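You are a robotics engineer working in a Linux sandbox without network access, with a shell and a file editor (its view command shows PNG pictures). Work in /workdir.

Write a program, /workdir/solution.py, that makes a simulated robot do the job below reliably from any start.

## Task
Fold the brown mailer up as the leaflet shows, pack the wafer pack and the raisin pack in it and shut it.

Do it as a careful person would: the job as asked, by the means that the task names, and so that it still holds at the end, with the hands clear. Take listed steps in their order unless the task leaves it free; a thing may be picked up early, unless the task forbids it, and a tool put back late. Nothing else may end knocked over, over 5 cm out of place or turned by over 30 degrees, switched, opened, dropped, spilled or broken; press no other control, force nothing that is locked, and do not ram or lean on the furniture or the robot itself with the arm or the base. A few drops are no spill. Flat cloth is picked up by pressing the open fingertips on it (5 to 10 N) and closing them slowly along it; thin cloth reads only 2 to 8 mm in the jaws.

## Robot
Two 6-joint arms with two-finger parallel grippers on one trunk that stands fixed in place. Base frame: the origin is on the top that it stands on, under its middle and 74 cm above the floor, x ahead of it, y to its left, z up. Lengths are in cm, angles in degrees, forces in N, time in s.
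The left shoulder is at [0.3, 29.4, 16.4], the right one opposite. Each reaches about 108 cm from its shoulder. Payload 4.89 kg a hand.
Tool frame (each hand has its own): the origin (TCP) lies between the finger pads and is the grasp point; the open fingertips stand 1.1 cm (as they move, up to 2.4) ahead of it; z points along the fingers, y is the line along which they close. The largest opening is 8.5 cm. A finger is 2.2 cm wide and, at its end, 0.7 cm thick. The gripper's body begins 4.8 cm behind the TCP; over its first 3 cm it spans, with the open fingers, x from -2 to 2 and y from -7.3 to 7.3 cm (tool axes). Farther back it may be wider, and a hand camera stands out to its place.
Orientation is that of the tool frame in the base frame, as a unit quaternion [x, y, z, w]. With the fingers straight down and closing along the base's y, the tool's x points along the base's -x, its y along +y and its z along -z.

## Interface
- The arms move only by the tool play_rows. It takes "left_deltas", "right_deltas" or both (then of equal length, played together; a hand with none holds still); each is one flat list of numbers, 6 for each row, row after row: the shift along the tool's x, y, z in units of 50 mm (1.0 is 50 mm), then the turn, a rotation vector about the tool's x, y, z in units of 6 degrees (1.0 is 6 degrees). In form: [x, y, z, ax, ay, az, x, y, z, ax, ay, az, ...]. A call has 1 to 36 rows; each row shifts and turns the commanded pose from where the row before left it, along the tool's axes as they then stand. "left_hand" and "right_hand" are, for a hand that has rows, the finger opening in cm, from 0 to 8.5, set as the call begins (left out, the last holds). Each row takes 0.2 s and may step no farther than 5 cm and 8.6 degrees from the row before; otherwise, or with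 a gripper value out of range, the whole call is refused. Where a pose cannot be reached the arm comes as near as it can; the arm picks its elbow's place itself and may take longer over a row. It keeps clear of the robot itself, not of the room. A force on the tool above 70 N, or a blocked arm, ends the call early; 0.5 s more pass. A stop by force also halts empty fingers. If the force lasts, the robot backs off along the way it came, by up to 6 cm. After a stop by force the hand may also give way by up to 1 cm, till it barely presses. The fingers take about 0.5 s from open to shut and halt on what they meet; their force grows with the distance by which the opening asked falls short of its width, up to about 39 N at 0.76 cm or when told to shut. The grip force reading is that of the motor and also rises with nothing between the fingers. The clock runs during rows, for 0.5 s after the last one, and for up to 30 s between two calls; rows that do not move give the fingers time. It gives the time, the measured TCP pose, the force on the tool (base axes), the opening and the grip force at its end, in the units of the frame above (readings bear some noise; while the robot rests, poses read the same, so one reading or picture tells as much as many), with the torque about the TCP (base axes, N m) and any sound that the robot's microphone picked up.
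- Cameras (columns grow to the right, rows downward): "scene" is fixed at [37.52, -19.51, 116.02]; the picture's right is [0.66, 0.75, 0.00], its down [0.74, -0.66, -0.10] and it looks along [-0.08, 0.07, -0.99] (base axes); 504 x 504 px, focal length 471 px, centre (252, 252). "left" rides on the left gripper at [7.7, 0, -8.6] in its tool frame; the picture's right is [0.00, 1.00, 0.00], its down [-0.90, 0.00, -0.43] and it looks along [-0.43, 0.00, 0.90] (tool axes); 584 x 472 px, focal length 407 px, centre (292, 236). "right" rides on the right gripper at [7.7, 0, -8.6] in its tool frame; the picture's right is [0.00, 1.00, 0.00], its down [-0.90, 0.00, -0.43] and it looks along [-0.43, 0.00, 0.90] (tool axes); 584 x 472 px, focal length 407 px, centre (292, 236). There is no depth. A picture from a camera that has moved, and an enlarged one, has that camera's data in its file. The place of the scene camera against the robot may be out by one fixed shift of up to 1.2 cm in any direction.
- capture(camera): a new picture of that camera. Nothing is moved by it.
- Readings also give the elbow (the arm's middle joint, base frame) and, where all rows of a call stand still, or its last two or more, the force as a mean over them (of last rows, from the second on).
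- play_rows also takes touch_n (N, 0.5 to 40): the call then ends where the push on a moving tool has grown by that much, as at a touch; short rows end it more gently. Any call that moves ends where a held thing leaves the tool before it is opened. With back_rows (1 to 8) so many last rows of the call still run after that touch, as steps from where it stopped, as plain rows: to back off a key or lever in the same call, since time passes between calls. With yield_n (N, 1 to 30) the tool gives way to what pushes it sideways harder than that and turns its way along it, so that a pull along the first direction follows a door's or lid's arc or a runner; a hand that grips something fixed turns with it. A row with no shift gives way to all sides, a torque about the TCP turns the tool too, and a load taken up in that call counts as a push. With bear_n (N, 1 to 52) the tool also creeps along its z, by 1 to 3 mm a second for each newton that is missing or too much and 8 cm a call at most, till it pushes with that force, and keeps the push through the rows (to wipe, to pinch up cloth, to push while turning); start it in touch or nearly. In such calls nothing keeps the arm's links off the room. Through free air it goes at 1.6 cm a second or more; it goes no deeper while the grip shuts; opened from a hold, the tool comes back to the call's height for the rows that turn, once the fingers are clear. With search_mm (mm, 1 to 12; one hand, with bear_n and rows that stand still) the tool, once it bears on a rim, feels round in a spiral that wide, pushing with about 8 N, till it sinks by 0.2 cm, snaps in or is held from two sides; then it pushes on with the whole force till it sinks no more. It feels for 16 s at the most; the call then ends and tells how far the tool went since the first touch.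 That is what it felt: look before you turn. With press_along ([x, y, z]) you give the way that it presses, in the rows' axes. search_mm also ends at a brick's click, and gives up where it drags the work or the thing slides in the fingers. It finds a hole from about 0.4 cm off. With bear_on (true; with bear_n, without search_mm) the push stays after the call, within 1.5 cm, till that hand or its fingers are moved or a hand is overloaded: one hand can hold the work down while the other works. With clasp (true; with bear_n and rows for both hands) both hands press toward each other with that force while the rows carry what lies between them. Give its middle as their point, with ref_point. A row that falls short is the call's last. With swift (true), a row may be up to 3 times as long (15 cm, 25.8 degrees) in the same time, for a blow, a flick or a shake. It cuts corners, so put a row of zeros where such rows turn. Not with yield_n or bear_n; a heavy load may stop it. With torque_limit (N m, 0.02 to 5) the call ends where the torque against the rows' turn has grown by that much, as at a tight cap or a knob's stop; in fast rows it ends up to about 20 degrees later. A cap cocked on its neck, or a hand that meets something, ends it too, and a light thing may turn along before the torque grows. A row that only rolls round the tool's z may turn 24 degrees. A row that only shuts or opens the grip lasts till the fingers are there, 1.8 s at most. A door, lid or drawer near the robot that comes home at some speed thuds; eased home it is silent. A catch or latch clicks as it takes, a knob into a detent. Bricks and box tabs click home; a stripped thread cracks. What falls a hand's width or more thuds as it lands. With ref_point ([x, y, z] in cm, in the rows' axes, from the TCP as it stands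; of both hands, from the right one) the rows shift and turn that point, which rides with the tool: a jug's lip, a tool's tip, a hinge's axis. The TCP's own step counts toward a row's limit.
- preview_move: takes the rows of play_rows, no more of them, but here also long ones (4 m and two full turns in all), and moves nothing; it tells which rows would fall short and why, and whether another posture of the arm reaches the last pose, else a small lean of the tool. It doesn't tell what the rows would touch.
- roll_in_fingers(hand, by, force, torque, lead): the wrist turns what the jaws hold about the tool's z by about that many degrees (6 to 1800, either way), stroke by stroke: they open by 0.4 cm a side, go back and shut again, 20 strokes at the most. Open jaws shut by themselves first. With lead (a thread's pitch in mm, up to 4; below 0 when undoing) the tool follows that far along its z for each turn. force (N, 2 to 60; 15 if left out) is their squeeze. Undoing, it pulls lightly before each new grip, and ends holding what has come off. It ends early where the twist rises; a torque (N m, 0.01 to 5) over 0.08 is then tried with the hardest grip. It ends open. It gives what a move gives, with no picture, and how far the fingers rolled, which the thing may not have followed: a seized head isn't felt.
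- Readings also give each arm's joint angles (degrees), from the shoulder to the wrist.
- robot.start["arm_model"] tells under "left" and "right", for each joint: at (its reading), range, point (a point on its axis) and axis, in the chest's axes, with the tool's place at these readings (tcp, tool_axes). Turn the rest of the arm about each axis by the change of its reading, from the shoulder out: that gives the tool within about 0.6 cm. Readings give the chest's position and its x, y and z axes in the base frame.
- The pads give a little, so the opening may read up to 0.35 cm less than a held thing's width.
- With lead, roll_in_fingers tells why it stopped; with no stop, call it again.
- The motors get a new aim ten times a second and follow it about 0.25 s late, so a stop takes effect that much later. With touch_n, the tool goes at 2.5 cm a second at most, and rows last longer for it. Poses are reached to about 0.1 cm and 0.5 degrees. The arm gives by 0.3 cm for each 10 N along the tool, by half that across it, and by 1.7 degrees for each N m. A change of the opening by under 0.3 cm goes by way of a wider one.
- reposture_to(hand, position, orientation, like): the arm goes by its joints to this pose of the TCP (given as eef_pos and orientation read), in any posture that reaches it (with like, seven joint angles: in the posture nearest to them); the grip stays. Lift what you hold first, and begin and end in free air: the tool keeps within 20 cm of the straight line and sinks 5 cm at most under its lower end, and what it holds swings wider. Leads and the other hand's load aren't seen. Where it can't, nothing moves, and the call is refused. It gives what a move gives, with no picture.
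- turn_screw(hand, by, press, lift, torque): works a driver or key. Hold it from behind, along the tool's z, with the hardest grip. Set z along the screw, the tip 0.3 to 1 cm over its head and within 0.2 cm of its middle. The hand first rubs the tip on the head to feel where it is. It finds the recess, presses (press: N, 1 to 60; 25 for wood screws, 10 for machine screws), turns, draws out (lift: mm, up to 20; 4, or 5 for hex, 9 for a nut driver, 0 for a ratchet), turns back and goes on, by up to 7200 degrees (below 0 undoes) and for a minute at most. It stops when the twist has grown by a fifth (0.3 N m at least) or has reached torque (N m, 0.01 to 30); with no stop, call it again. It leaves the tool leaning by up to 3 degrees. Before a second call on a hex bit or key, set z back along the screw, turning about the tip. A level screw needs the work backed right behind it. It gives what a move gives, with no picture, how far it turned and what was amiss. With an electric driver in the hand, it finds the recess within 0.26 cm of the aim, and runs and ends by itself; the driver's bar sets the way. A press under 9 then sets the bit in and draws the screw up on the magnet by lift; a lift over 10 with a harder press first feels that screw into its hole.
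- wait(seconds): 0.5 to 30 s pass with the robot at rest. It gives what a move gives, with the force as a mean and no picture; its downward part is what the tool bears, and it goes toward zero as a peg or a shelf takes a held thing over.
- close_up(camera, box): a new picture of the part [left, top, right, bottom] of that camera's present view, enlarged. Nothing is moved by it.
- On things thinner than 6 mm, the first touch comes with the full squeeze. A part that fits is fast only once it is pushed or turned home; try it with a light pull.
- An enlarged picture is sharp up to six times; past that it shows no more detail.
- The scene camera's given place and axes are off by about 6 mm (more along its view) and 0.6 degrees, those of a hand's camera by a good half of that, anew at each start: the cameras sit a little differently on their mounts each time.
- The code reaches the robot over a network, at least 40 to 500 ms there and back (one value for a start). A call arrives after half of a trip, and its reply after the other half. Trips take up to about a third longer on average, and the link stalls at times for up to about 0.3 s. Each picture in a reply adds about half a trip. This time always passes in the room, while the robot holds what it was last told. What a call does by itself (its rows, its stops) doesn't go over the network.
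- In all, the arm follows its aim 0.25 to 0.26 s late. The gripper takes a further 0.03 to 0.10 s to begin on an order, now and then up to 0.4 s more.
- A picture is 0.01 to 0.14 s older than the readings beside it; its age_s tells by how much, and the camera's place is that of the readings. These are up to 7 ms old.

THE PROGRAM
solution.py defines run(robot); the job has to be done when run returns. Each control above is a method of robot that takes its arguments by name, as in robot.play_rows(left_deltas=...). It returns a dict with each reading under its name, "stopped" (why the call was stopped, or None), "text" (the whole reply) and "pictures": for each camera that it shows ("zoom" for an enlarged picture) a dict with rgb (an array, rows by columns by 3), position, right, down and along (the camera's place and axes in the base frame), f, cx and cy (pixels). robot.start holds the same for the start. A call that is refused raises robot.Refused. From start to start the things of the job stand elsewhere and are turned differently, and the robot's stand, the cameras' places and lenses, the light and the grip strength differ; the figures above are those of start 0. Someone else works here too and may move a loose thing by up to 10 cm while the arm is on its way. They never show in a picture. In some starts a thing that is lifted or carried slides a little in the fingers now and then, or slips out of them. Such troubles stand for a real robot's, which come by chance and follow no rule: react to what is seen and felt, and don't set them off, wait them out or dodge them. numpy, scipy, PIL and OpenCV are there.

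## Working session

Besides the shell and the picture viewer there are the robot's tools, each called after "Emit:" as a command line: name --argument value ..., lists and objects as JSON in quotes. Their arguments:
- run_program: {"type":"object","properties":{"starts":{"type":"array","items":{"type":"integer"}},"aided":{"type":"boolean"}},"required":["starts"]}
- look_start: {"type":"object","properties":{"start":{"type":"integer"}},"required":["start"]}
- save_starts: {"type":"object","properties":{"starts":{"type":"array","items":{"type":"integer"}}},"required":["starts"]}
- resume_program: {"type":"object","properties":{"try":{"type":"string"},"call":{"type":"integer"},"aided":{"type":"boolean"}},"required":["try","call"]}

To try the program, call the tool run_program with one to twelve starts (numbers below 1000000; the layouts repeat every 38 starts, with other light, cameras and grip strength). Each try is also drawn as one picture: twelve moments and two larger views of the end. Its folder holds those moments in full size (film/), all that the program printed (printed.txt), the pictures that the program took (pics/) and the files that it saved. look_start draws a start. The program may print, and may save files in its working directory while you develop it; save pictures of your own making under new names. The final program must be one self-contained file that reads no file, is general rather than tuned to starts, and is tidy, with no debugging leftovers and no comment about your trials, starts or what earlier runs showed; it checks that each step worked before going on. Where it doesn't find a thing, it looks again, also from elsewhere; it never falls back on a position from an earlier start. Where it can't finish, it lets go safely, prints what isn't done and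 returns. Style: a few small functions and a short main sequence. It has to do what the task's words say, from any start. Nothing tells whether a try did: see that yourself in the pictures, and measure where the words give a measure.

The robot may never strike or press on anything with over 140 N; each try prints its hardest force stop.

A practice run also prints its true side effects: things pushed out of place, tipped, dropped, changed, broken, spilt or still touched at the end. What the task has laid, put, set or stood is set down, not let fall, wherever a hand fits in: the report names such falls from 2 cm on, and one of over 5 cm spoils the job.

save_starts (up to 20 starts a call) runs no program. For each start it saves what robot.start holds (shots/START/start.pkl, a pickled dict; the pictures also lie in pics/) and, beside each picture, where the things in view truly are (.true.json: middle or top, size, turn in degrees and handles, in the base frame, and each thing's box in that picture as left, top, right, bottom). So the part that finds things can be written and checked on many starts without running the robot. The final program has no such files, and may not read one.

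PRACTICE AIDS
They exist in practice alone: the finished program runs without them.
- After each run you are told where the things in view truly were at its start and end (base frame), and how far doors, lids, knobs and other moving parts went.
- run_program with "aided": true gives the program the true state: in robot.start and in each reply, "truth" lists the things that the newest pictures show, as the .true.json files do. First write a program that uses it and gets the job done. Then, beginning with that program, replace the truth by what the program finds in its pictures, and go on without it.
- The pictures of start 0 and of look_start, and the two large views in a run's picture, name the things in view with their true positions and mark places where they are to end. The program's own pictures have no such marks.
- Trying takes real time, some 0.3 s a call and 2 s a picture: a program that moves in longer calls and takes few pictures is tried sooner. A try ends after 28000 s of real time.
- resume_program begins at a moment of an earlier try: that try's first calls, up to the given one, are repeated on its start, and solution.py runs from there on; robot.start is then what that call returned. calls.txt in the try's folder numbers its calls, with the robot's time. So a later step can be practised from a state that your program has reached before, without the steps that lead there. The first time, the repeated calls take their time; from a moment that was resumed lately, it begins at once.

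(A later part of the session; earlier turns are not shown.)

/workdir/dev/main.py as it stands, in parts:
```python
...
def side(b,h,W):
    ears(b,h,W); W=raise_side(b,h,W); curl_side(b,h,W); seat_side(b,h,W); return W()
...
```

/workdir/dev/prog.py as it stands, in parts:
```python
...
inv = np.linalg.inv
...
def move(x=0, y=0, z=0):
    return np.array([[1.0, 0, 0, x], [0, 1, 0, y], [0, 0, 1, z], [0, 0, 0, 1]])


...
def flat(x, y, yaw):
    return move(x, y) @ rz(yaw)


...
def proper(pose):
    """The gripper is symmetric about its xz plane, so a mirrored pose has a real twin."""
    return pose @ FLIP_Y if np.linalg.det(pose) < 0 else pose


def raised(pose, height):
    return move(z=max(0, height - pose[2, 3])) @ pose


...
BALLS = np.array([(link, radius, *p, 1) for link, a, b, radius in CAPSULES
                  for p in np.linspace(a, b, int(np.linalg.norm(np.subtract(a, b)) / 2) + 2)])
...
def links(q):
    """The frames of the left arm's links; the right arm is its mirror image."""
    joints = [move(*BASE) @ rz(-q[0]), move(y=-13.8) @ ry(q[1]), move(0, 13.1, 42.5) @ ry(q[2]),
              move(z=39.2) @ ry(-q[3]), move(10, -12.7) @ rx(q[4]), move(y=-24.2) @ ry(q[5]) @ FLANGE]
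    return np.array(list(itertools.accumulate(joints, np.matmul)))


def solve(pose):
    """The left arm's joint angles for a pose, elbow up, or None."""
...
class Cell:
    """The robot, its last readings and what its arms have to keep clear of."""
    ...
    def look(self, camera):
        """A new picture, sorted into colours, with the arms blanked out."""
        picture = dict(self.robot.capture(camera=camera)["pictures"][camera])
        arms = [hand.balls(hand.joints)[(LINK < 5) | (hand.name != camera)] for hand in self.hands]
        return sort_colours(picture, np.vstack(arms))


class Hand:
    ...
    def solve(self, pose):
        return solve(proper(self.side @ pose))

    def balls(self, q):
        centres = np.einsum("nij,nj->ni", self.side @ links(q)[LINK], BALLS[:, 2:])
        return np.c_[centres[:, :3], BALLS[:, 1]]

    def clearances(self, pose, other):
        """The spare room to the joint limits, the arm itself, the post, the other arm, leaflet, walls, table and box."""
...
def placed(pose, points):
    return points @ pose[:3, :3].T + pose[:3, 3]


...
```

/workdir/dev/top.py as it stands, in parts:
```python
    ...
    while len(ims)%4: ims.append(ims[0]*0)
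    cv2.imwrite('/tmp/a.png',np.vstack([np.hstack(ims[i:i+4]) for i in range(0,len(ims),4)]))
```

```bash
cd /workdir; tail -22 runs/098_start213/log.txt | cut -c1-200; echo; sed -n 20,60p runs/098_start215/log.txt | cut -c1-200
```

```text
291 make_way>travel   r:34.0,-36.1,35.9 F0,0,-0 o5.02/0 | 
292 make_way>travel   r:34.0,-36.0,36.0 F0,-1,0 o5.02/0 | 
293 slide_box   l:21.9,14.5,4.4 F-1,-0,1 o0.97/37 | 
294 slide_box   l:29.6,11.8,4.3 F-0,0,2 o0.97/37 | 
295 back_off>grip   l:29.6,11.8,4.3 F-0,-0,0 o3.02/0 | 
296 back_off   l:32.5,10.4,10.4 F-0,0,0 o3.02/0 | 
297 make_way>travel   l:33.8,36.2,35.8 F-0,-1,-1 o3.02/0 | 
298 make_way>travel   l:34.0,36.0,36.0 F-1,1,-0 o3.02/0 | 
299 move_pack>find_pack capture scene  | 
    = spot_pack None 
300 view>travel   l:14.2,20.9,33.2 F0,0,-0 o8.52/0 | 
301 view>travel   l:13.9,21.0,33.0 F0,0,-1 o8.52/0 | 
302 find_pack>view capture left  | 
    = spot_pack None 
303 make_way>travel   l:33.9,36.0,35.9 F0,-0,-0 o8.52/0 | 
304 make_way>travel   l:34.0,36.0,35.9 F0,0,0 o8.52/0 | 
305 view>travel   r:22.6,-21.0,31.8 F0,1,0 o8.54/0 | 
306 view>travel   r:22.5,-21.0,31.9 F1,0,-1 o8.54/0 | 
307 find_pack>view capture right  | 
    = spot_pack 0.71,-25.52,124.08 True
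308 make_way>travel   r:34.0,-36.0,36.1 F-0,-1,-1 o8.54/0 | 
309 make_way>travel   r:34.0,-36.0,35.9 F-0,0,0 o8.54/0 | 

16 fetch>find_pack capture scene  | 
    = spot_pack 14.25,-27.97,129.35 True
17 fetch>find_pack capture scene  | 
    = spot_pack 27.84,35.20,126.55 True
18 fetch>drag_blank capture scene  | 
    = fit 23.60,1.25,115.69,-2.00 
19 move_pack>find_pack capture scene  | 
    = spot_pack 14.24,-27.97,129.35 True
20 make_way>travel   r:18.0,-12.0,61.9 F0,-0,-0 o8.52/0 | 
21 make_way>travel   r:17.9,-11.9,61.9 F0,-0,1 o8.52/0 | 
22 pick>travel   l:12.8,-24.5,13.9 F1,-0,0 o8.52/0 | 
23 pick>travel   l:13.1,-24.7,13.6 F0,-1,1 o8.52/0 | 
24 move_pack>pick capture left  | 
    = spot_pack 14.91,-26.64,129.20 True
25 move_pack>pick   l:14.8,-25.2,5.8 F-0,0,0 o8.52/0 | 
26 move_pack>pick   l:15.0,-26.1,2.9 F0,0,-0 o8.52/0 | 
27 pick>grip   l:14.9,-26.1,3.0 F-0,0,2 o3.96/23 | 
28 lay>carry   l:28.8,-45.4,5.9 F-1,1,-0 o3.96/23 | 
29 lay>carry   l:28.9,-45.3,3.9 F0,-0,-2 o3.96/23 | 
30 lay>carry   l:28.7,-45.3,3.0 F0,-0,1 o3.96/23 | !! touch 6
31 back_off>grip   l:28.7,-45.3,3.0 F-0,-1,0 o8.51/0 | 
32 lay>back_off   l:30.2,-45.0,8.8 F-1,-1,-1 o8.51/0 | !! left hand out of reach, approached as far as the arm can: row 2 (row 2: joint 3 at its end (1 is at the shoulder); short by 1.1 cm and 0.0 deg
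33 back_off>grip   l:30.2,-44.9,8.9 F-1,0,0 o8.51/0 | 
34 let_go>back_off   l:30.5,-44.7,9.7 F0,0,0 o8.51/0 | !! left hand out of reach, approached as far as the arm can: row 1 (row 1: joint 3 at its end (1 is at the shoulder); short by 1.6 cm and 0.0 deg
35 back_off>grip   l:30.5,-44.7,9.8 F0,0,0 o8.51/0 | 
36 let_go>back_off   l:30.6,-44.6,10.5 F-0,0,0 o8.51/0 | !! left hand out of reach, approached as far as the arm can: row 1 (row 1: joint 3 at its end (1 is at the shoulder); short by 1.7 cm and 0.0 d
```

View /workdir/runs/098_start227/film.png

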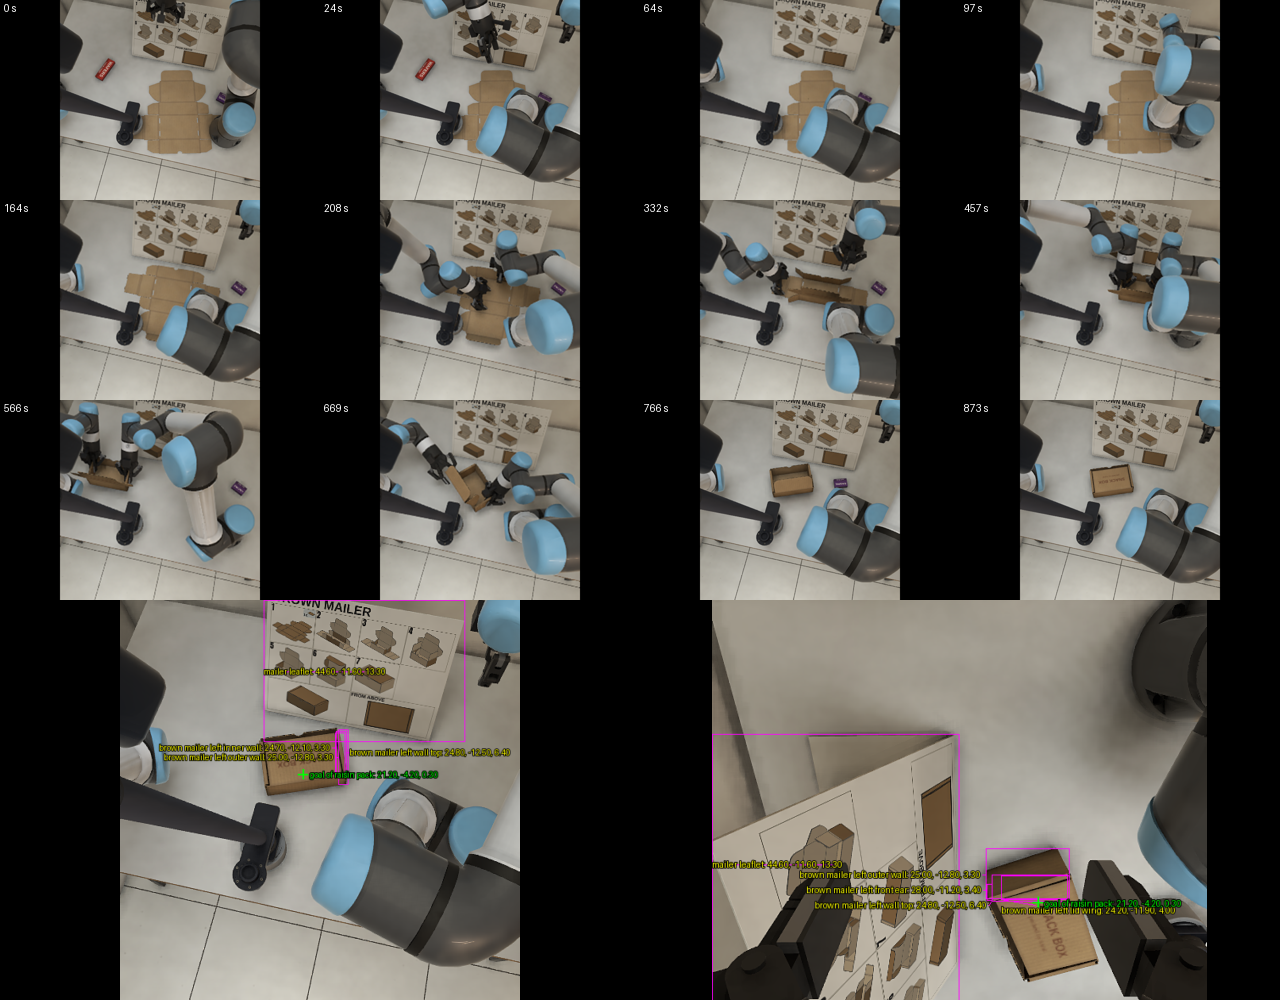

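View /workdir/runs/098_start245/film.png

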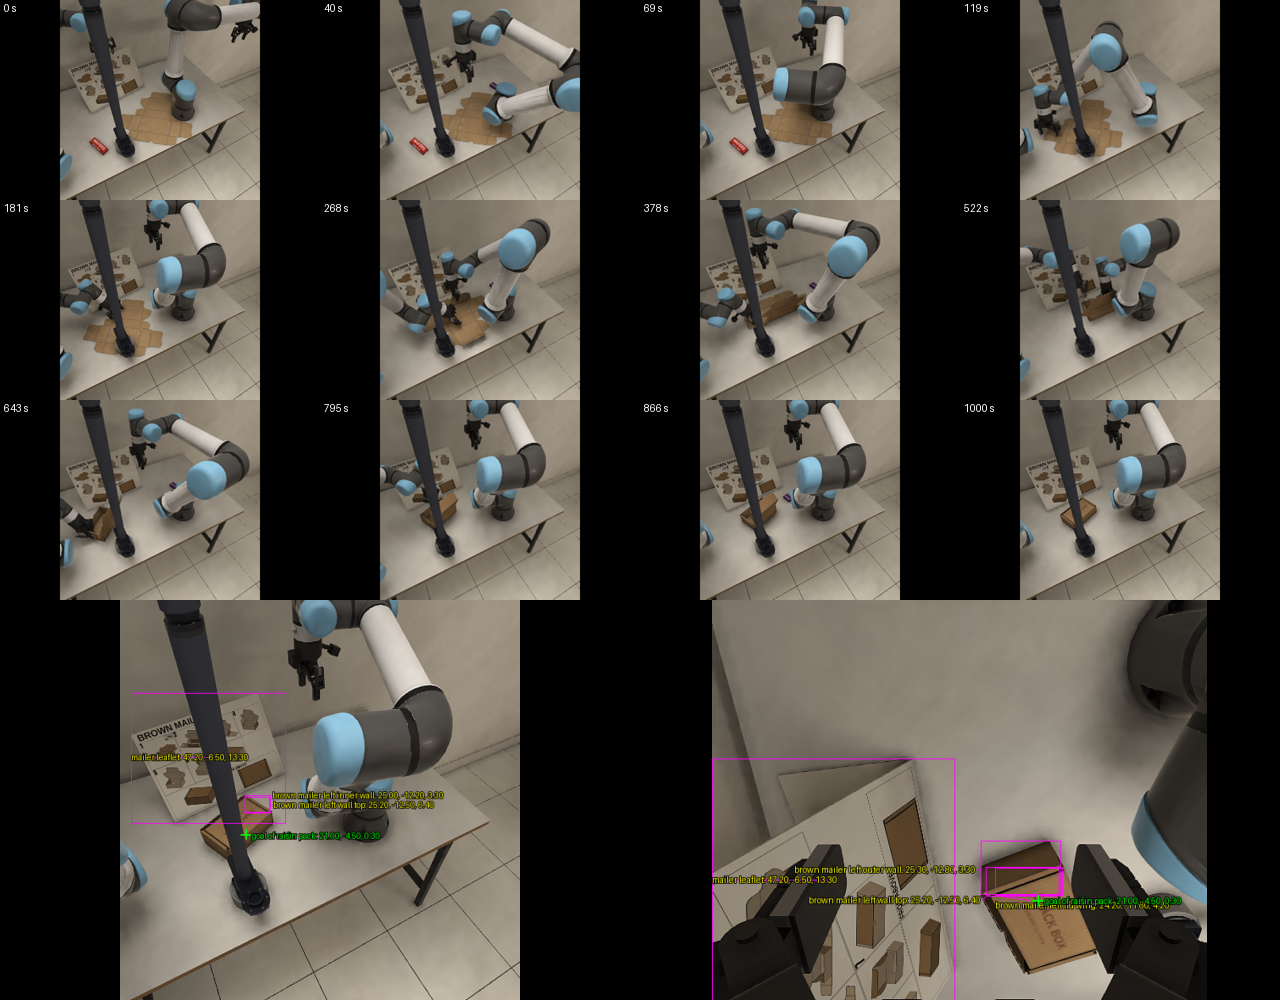

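```bash
cd /workdir; ls runs/098_start227/pics | grep png | tail -8 | tr '\n' ' '; ls runs/098_start245/film | tr '\n' ' '; python - <<'E'
import pickle,numpy as np,cv2,glob
rec=pickle.load(open('/workdir/runs/098_start227/replies.pkl','rb'))
P=[p['rgb'] for n,k,r in rec if n=='capture' for c,p in r['pictures'].items() if c!='scene'][-4:]
top=np.vstack([np.hstack(P[:2]),np.hstack(P[2:])])
cv2.imwrite('/tmp/a.png',top[...,::-1])
fs=sorted(glob.glob('/workdir/runs/098_start245/film/*.png')); ims=[cv2.imread(f) for f in fs]; print(ims[0].shape)
out=[]
for f,im in zip(fs,ims):
    d=np.abs(im.astype(int)-ims[0]).max(2); c=im.copy(); c[d>25]=(0.5*c[d>25]+(0,0,127)).astype(np.uint8); c=cv2.resize(c[100:320,0:240],None,fx=1.33,fy=1.33); cv2.putText(c,f.split('/')[-1],(3,15),0,0.5,(0,255,255),1); out.append(c)
cv2.imwrite('/tmp/b.png',np.vstack([np.hstack(out[i:i+4]) for i in (0,4,8)]))
E
```

```text
414_right.png 425_scene.png 430_left.png 440_left.png 445_right.png 449_right.png 477_right.png 480_right.png 00_0s.png 01_40s.png 02_69s.png 03_119s.png 04_181s.png 05_268s.png 06_378s.png 07_522s.png 08_643s.png 09_795s.png 10_866s.png 11_1000s.png (400, 640, 3)
```

View /tmp/a.png

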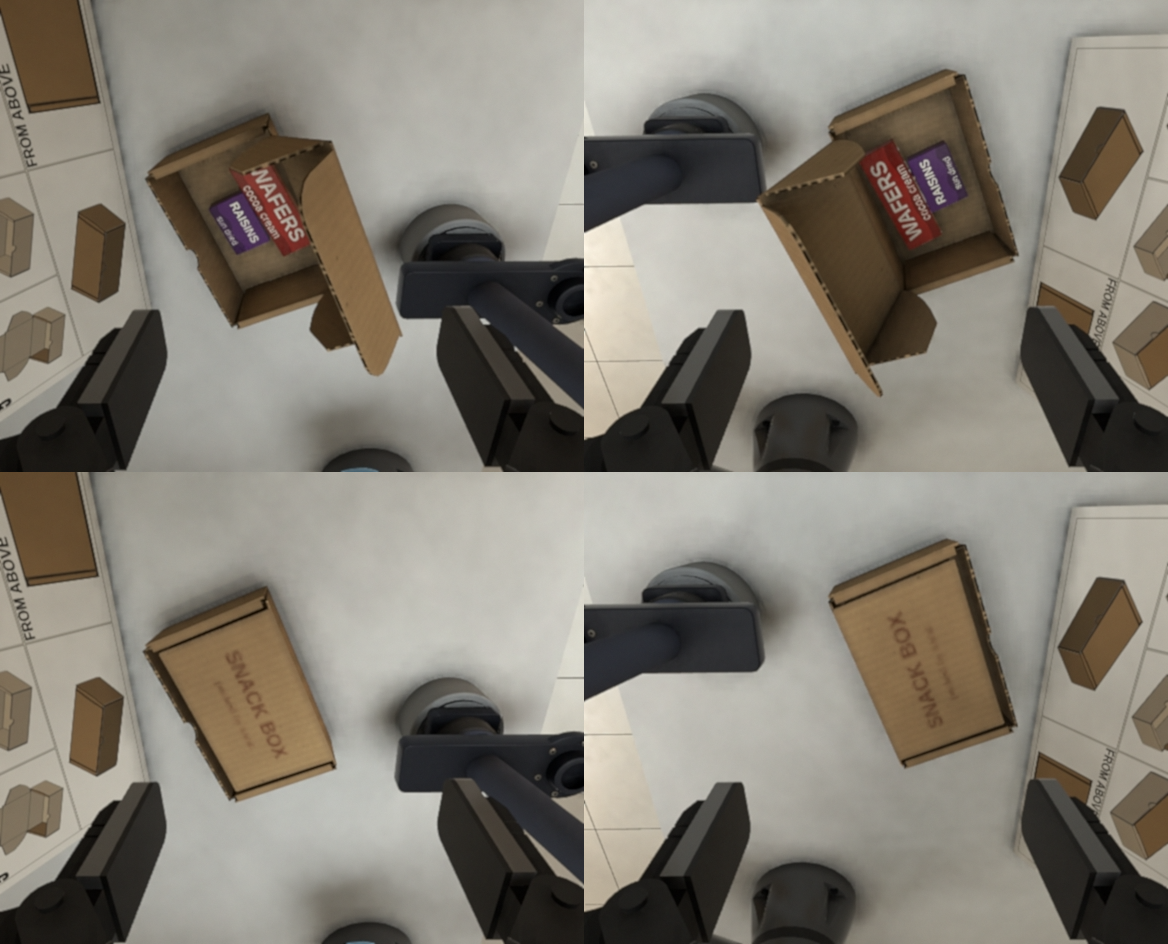

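View /tmp/b.png

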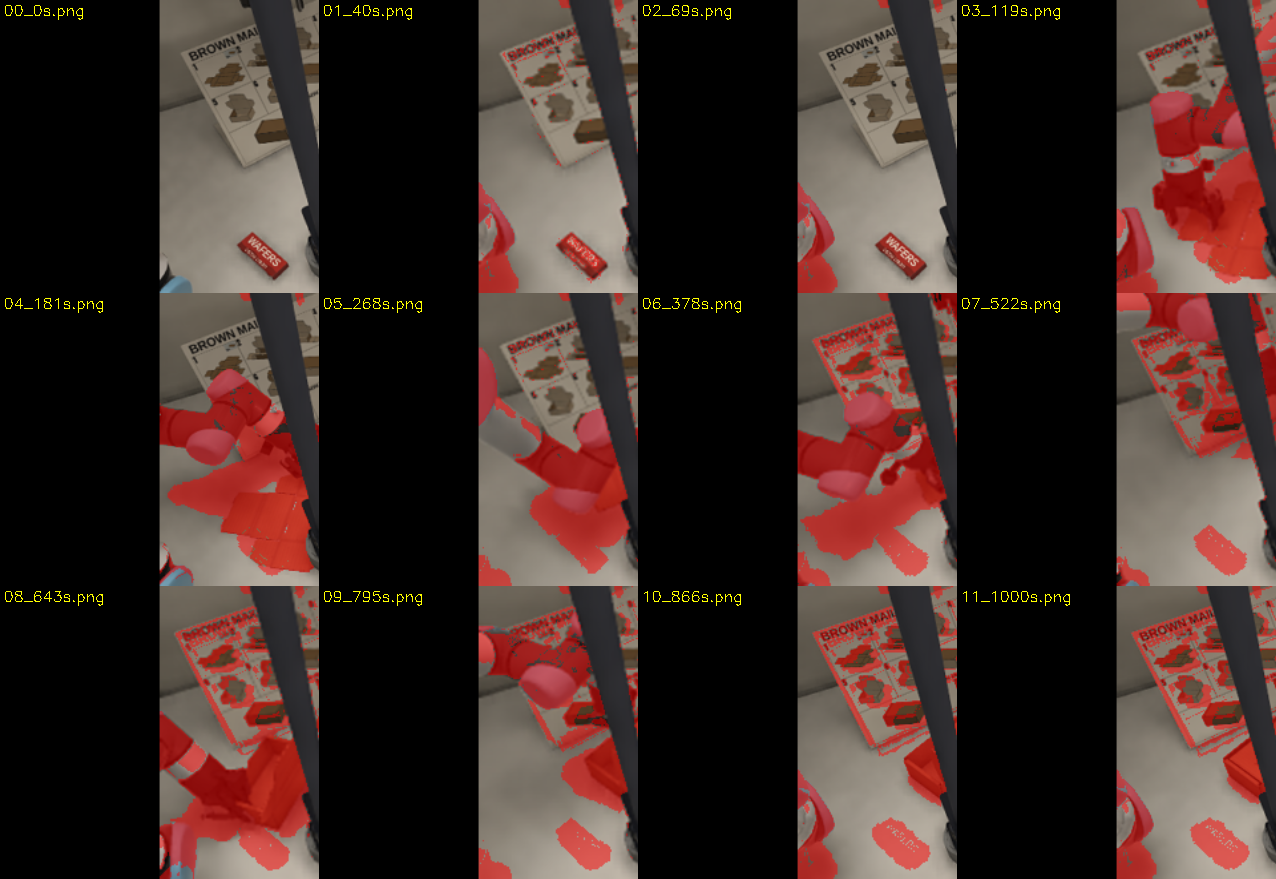

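```bash
cd /workdir; cat > /tmp/leaf.py <<'E'
import sys,pickle; sys.path.insert(0,'/workdir/dev')
from prog import *
np.set_printoptions(precision=1,suppress=True,linewidth=200)
run=sys.argv[1]; Lf=flat(*map(float,sys.argv[2:5])); lim=float(sys.argv[5])
rec=pickle.load(open(f'/workdir/runs/{run}/replies.pkl','rb')); log={l.split()[0]:l for l in open(f'/workdir/runs/{run}/log.txt') if l[0].isdigit()}
class R: start=rec[0][2]
cell=Cell(R)
for n,(name,k,r) in enumerate(rec):
    if name=='play_rows':
        h=cell.hands['right_deltas' in k]; P=h.pose; w=(9,)
        cell.reading=r
        poses=[]
        for row in np.reshape(k[h.name+'_deltas'],(-1,6)):
            D=move(*row[:3]*5); D[:3,:3]=Rotation.from_rotvec(row[3:]*6,degrees=True).as_matrix(); P=P@D; poses.append(P)
        for P in poses+[h.pose]:
            q=h.solve(P)
            if q is None: continue
            B=h.balls(q); L=placed(inv(Lf),B[:,:3]); c=np.max([(0.5*L[:,2]-(L[:,1]+9.65))/1.12,L[:,2]-26.5,abs(L[:,0])-21],axis=0)-B[:,3]
            if c.min()<w[0]: w=(c.min(),B[c.argmin()],BALLS[c.argmin()][:5])
        if w[0]<lim: print('%.1f'%w[0],w[1],w[2],r['time_s'],log[str(n)][:100].strip())
E
python /tmp/leaf.py 098_start245 45.8 -7.5 -78 1.0; grep -E "^(1[2-9][0-9]) |= find_bl" runs/098_start245/log.txt | cut -c1-110 | sed -n 1,95p; sed -n '125p;150p;170p;190p' runs/098_start245/calls.txt
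```

```text
0.1 [40.  12.3 21.4  2.2] [ 5.   2.2  0.   4.3 -6.3] 282.4 146 make_way>travel   l:34.0,35.9,35.9 F1,-1,-0 o8.53/0 |
0.1 [42.4  3.  26.3  4. ] [3. 4. 0. 2. 0.] 313.5 161 hold>travel   l:23.5,-13.8,2.4 F1,-1,0 o8.53/0 |
-0.2 [42.4  3.  25.6  4. ] [3. 4. 0. 2. 0.] 315.3 162 hold>press   l:23.4,-13.8,1.8 F-1,2,4 o8.53/0 |
-0.0 [42.3  2.9 25.7  4. ] [3. 4. 0. 2. 0.] 316.9 163 press>bear   l:23.4,-13.9,1.7 F-9,8,41 o8.54/1 |
-0.2 [39.   5.1 15.3  2. ] [ 5.   2.   8.   0.  -9.6] 559.4 276 fold_ears>travel   r:31.3,5.8,5.5 F-0,0,-0 o0.0/33 |
-1.1 [39.1  5.1 13.4  2. ] [ 5.   2.   8.   0.  -9.6] 560.2 277 fold_side>fold_ears   r:31.4,5.8,3.6 F1,-1,-0 o0.0/33 |
-0.9 [38.8  4.6 13.2  2. ] [ 5.   2.   8.   0.  -9.6] 562.4 278 fold_side>fold_ears   r:24.8,2.9,3.7 F1,-0,-0 o0.0/33 |
0.9 [36.5  7.4 13.9  2. ] [ 5.   2.   8.   0.  -9.7] 631.2 315 fold_side>seat_tabs   r:24.3,7.2,11.0 F0,0,0 o3.0/0 |
0.7 [43.7  3.9 30.5  4. ] [3. 4. 0. 2. 0.] 682.5 335 fold_tuck_flap   r:16.3,-2.4,16.4 F2,-2,3 o0.33/38 |
0.7 [45.5  1.9 28.8  2. ] [5. 2. 0. 0. 0.] 874.4 434 pick>travel   l:28.5,-25.7,14.2 F-0,0,0 o8.51/0 |
0.4 [45.3  2.4 27.9  2. ] [5. 2. 0. 0. 0.] 900.2 448 pick>travel   l:29.4,-23.6,13.6 F-0,-1,1 o8.5/0 |
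    = find_blank 4.92,-21.10,-127.63 
    = find_blank 7.12,-1.57,-123.94 
120 make_way>travel   r:34.1,-36.0,36.0 F-0,0,-0 o3.99/0 | 
121 view>travel   l:22.7,-8.1,31.8 F-1,0,1 o8.5/0 | 
122 view>travel   l:22.6,-8.2,31.8 F1,-0,-1 o8.5/0 | 
123 measure>view capture left  | 
124 view>travel   l:14.0,-10.4,33.4 F-1,0,0 o8.5/0 | 
125 view>travel   l:14.0,-10.4,33.4 F0,1,0 o8.5/0 | 
126 measure>view capture left  | 
    = find_blank 20.13,-14.70,91.79 
127 fetch>drag_blank capture scene  | 
128 hold>travel   l:14.6,-13.2,14.0 F-0,0,0 o8.5/0 | 
129 hold>travel   l:14.6,-13.4,2.3 F-0,0,0 o8.5/0 | 
130 hold>press   l:14.6,-13.3,1.8 F0,-1,5 o8.5/1 | 
131 press>bear   l:14.6,-13.3,1.7 F-3,5,41 o8.54/1 | 
132 fetch>drag_blank capture scene  | 
133 land>travel   r:30.4,-17.4,13.9 F1,-1,1 o5.0/0 | 
134 land>travel   r:30.4,-17.4,3.5 F-1,-0,1 o5.0/0 | 
135 scoop>land   r:30.4,-17.4,3.0 F-1,-0,0 o5.0/0 | 
136 scoop>land   r:30.3,-17.4,2.4 F-0,0,0 o5.0/0 | !! touch 8
137 scoop>bear_on_edge   r:30.3,-17.4,2.4 F-1,0,3 o5.0/0 | 
138 scoop>bear_on_edge   r:29.9,-17.4,2.4 F14,-1,-0 o5.17/7 | 
139 scoop>bear_on_edge   r:29.9,-17.4,2.3 F16,-2,0 o5.17/8 | 
140 drag_blank>scoop   r:26.3,-17.6,8.0 F5,-2,5 o5.09/4 | 
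141 drag_blank>scoop   r:30.7,-17.4,4.8 F0,1,-1 o5.03/0 | 
142 drag_blank>scoop   r:29.3,-17.4,2.8 F1,1,1 o5.03/0 | 
143 scoop>take   r:26.1,-17.6,6.3 F1,-0,0 o5.03/1 | 
144 take>grip   r:26.1,-17.6,6.4 F-1,2,4 o0.3/39 | 
145 fetch>drag_blank   r:28.0,-17.5,6.1 F-1,1,5 o0.3/39 | 
146 make_way>travel   l:34.0,35.9,35.9 F1,-1,-0 o8.53/0 | 
147 make_way>travel   l:34.0,36.0,36.0 F-0,-0,-0 o8.53/0 | 
148 fetch>drag_blank   r:29.1,-20.2,6.1 F-2,1,5 o0.3/39 | 
149 back_off>grip   r:29.1,-20.2,6.1 F0,1,-0 o3.99/0 | 
150 drag_blank>back_off   r:30.5,-20.2,10.0 F1,0,-0 o3.99/0 | 
151 make_way>travel   r:34.2,-35.9,36.1 F-0,0,-0 o3.99/0 | 
152 make_way>travel   r:34.1,-36.0,36.0 F1,0,1 o3.99/0 | 
153 view>travel   l:16.0,-10.5,32.8 F-1,-0,-0 o8.53/0 | 
154 view>travel   l:16.4,-10.7,33.1 F-1,0,1 o8.53/0 | 
155 measure>view capture left  | 
156 view>travel   l:16.4,-13.0,33.4 F0,0,0 o8.53/0 | 
157 view>travel   l:16.3,-13.0,33.4 F-1,-0,0 o8.53/0 | 
158 measure>view capture left  | 
    = find_blank 20.45,-17.45,91.24 
159 hold>travel   l:23.3,-14.1,14.7 F-0,0,-1 o8.53/0 | 
160 hold>travel   l:23.6,-14.0,14.0 F0,0,0 o8.53/0 | 
161 hold>travel   l:23.5,-13.8,2.4 F1,-1,0 o8.53/0 | 
162 hold>press   l:23.4,-13.8,1.8 F-1,2,4 o8.53/0 | 
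163 press>bear   l:23.4,-13.9,1.7 F-9,8,41 o8.54/1 | 
164 raise_back_wall>travel   r:-5.2,-15.2,14.0 F-1,0,1 o5.0/0 | 
165 raise_back_wall>travel   r:-5.2,-14.9,2.5 F0,-1,1 o5.0/0 | 
166 raise_back_wall>take   r:-2.5,-14.9,5.7 F-0,1,-0 o5.0/0 | 
167 take>grip   r:-2.5,-14.8,5.8 F-3,2,3 o0.27/39 | 
168 raise_back_wall   r:20.2,-14.5,22.2 F-2,2,1 o0.27/38 | 
169 raise_back_wall wait   | 
170 raise_back_wall   r:7.5,-14.8,21.4 F-1,-3,-0 o0.27/38 | 
171 back_off>grip   r:7.5,-14.8,21.4 F-0,0,-1 o5.0/0 | 
172 raise_back_wall>back_off   r:7.5,-14.8,28.5 F1,-0,-1 o5.0/0 | 
173 raise_back_wall>travel   r:-5.9,-13.1,26.0 F1,1,-0 o0.0/33 | 
174 raise_back_wall>travel   r:-6.0,-13.2,11.4 F-1,-1,-0 o0.0/34 | 
175 raise_back_wall   r:10.4,-12.8,6.9 F0,-0,0 o0.0/33 | 
176 raise_back_wall>overbend   r:16.9,-12.7,5.9 F-7,0,7 o0.0/34 | 
177 raise_back_wall>overbend   r:17.7,-12.7,5.0 F-8,-2,14 o0.0/34 | 
178 raise_back_wall>overbend   r:17.8,-12.7,4.8 F-8,-3,17 o0.0/34 | 
179 raise_back_wall>overbend   r:18.0,-12.7,4.5 F-8,-4,22 o0.0/34 | 
180 raise_back_wall>overbend wait   | 
181 raise_back_wall>overbend   r:12.1,-12.8,6.7 F0,0,-0 o0.0/33 | 
182 raise_back_wall   r:-4.1,-13.1,28.3 F0,-0,-0 o0.0/33 | 
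183 hold>travel   l:20.3,-0.8,29.0 F-0,-0,1 o8.52/0 | 
184 hold>travel   l:20.3,-0.8,2.2 F-0,-0,0 o8.52/0 | 
185 hold>press   l:20.3,-0.8,1.7 F-1,1,6 o8.56/0 | 
186 press>bear   l:20.4,-0.8,1.6 F-4,3,42 o8.56/2 | 
187 raise_front_wall>travel   r:32.8,-15.4,29.0 F-1,-0,0 o0.0/33 | 
188 raise_front_wall>travel   r:32.6,-15.3,5.1 F0,-0,0 o0.0/33 | 
189 raise_front_wall>overbend   r:23.7,-15.4,5.9 F7,-1,1 o0.0/33 | 
190 raise_front_wall>overbend   r:23.1,-15.4,5.2 F9,-3,16 o0.0/33 | 
191 raise_front_wall>overbend   r:22.8,-15.4,4.9 F8,-4,22 o0.0/34 | 
192 raise_front_wall>overbend   r:22.7,-15.4,4.6 F6,-3,24 o0.0/34 | 
193 raise_front_wall>overbend wait   | 
194 raise_front_wall>overbend   r:28.9,-15.3,6.8 F0,-1,-1 o0.0/33 | 
195 raise_front_wall   r:28.8,-15.4,16.7 F0,1,-0 o0.0/33 | 
196 hold>travel   r:21.1,-25.1,28.9 F0,0,0 o0.0/33 | 
197 hold>travel   r:21.4,-25.4,3.6 F-1,0,0 o0.0/33 | 
198 hold>press   r:21.4,-25.4,2.9 F-1,0,1 o0.0/34 | 
199 press>bear   r:21.4,-25.4,2.9 F-10,-2,42 o0.0/34 | 
125 241.6 s play_rows
150 288.0 s play_rows
170 337.3 s play_rows
190 385.5 s play_rows
```

```bash
cd /workdir; cat > /tmp/dbg.py <<'E'
"""replay a self-contained run offline and stop inside at failure"""
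import sys,pickle,importlib.util,os,time; os.chdir('/tmp')
import numpy as np
np.set_printoptions(precision=1,suppress=True,linewidth=200)
def load(run):
    src=open(f'/workdir/runs/{run}/solution.py').read().split('# ==== LOGGER')[0]; G={}; exec(compile(src,'prog.py','exec'),G)
    rec=pickle.load(open(f'/workdir/runs/{run}/replies.pkl','rb'))
    class R:
        class Refused(Exception): pass
        start=rec[0][2]; i=0
        def __getattr__(s,n):
            def c(**k):
                R.i+=1; assert rec[R.i][0]==n,(R.i,n); return rec[R.i][2]
            return c
    def lg(cell): raise
    G['let_go']=lg
    try: G['run'](R())
    except G['Failure'] as e:
        tb=e.__traceback__; F={}
        while tb: F[tb.tb_frame.f_code.co_name]=tb.tb_frame.f_locals; tb=tb.tb_next
        return G,F
E
python - <<'E'
import sys; sys.path.insert(0,'/tmp')
from dbg import *
G,F=load('098_start213'); r=F['route']; h=r['self']; globals().update(G)
print('start',h.solve(r['start']),h.clearances(r['start'],r['other'])); print('goal',r['goal'][:3,3],r['goal'][:3,2],h.solve(r['goal']),h.clearances(r['goal'],r['other'])); print(r['need'],[len(t) for t in r['trees']],h.cell.walls,h.cell.leaflet_feet)
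a,b=h.solve(r['start']),h.solve(r['goal'])
for q in np.linspace(a,b,12):
    P=raised(proper(h.side@links(q)[-1]),14); print(q,P[:3,3],h.clearances(P,r['other']))
print(np.array([t[-1] for t in r['trees'][1]]).max(0),np.array([t[-1] for t in r['trees'][1]]).min(0))
E
```

```text
start [ -15.8  -32.8  110.9   78.1   90.  -105.8] [51.1 18.6 15.  27.  19.8 10.6 53.2 17.4 38.1]
goal [ -3. -20.  14.] [ 0.3 -0.4 -0.9] [ 94.2 -14.5 132.   90.9 104.4 -26.5] [30.   9.3  5.4 20.1 10.9  2.5 27.5 21.9 14.3]
[0.2 0.2 0.2 0.2 0.2 0.2 0.2 0.2 0.2] [544, 142] [[-37.9 -62. ]
 [ 99.   95. ]] [np.float64(-12.751809076963212)]
[ -15.8  -32.8  110.9   78.1   90.  -105.8] [ 34. -36.  36.] [51.1 18.6 15.  27.  19.8 10.6 53.2 17.4 38.1]
[ -5.8 -31.2 112.8  79.3  91.3 -98.6] [ 32.9 -31.8  33.8] [49.2 17.7 15.1 30.6 20.5 13.  51.  17.4 33.4]
[  4.2 -29.5 114.8  80.4  92.6 -91.4] [ 31.1 -27.8  31.7] [47.2 16.8 14.4 34.4 21.1 11.7 48.7 18.1 28.5]
[ 14.2 -27.8 116.7  81.6  93.9 -84.2] [ 28.5 -24.2  29.6] [45.3 15.9 14.5 37.6 21.7  8.4 46.4 19.5 23.6]
[ 24.2 -26.2 118.6  82.8  95.2 -77. ] [ 25.3 -21.1  27.4] [43.4 15.1 15.3 38.2 22.2  5.6 44.  21.4 18.9]
[ 34.2 -24.5 120.5  83.9  96.6 -69.7] [ 21.6 -18.5  25.4] [41.5 14.2 16.8 33.5 22.8  3.5 41.7 23.7 14.7]
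[ 44.2 -22.9 122.4  85.1  97.9 -62.5] [ 17.5 -16.8  23.3] [39.6 13.3 12.9 29.2 23.3  2.  39.3 22.3 11.5]
[ 54.2 -21.2 124.4  86.3  99.2 -55.3] [ 13.1 -15.8  21.3] [37.6 12.5  7.9 23.9 23.7  1.2 36.9 18.8  8.9]
[ 64.2 -19.5 126.3  87.4 100.5 -48.1] [  8.7 -15.7  19.4] [35.7 11.7  2.1 19.7 24.2  1.  34.5 16.8  7.2]
[ 74.2 -17.9 128.2  88.6 101.8 -40.9] [  4.5 -16.4  17.5] [33.8 10.9 -1.9 17.5 20.3  1.4 32.1 16.7  7.9]
[ 84.2 -16.2 130.1  89.8 103.1 -33.7] [  0.5 -17.9  15.7] [31.9 10.1 -0.1 17.7 15.4  2.3 29.8 18.7 10.5]
[ 94.2 -14.5 132.   90.9 104.4 -26.5] [ -3. -20.  14.] [30.   9.3  5.4 20.1 10.9  2.5 27.5 21.9 14.3]
[134.   27.9 144.6 150.5 139.4  -4.4] [ 85.7 -17.1  30.6   5.6  77.3 -49.3]
```

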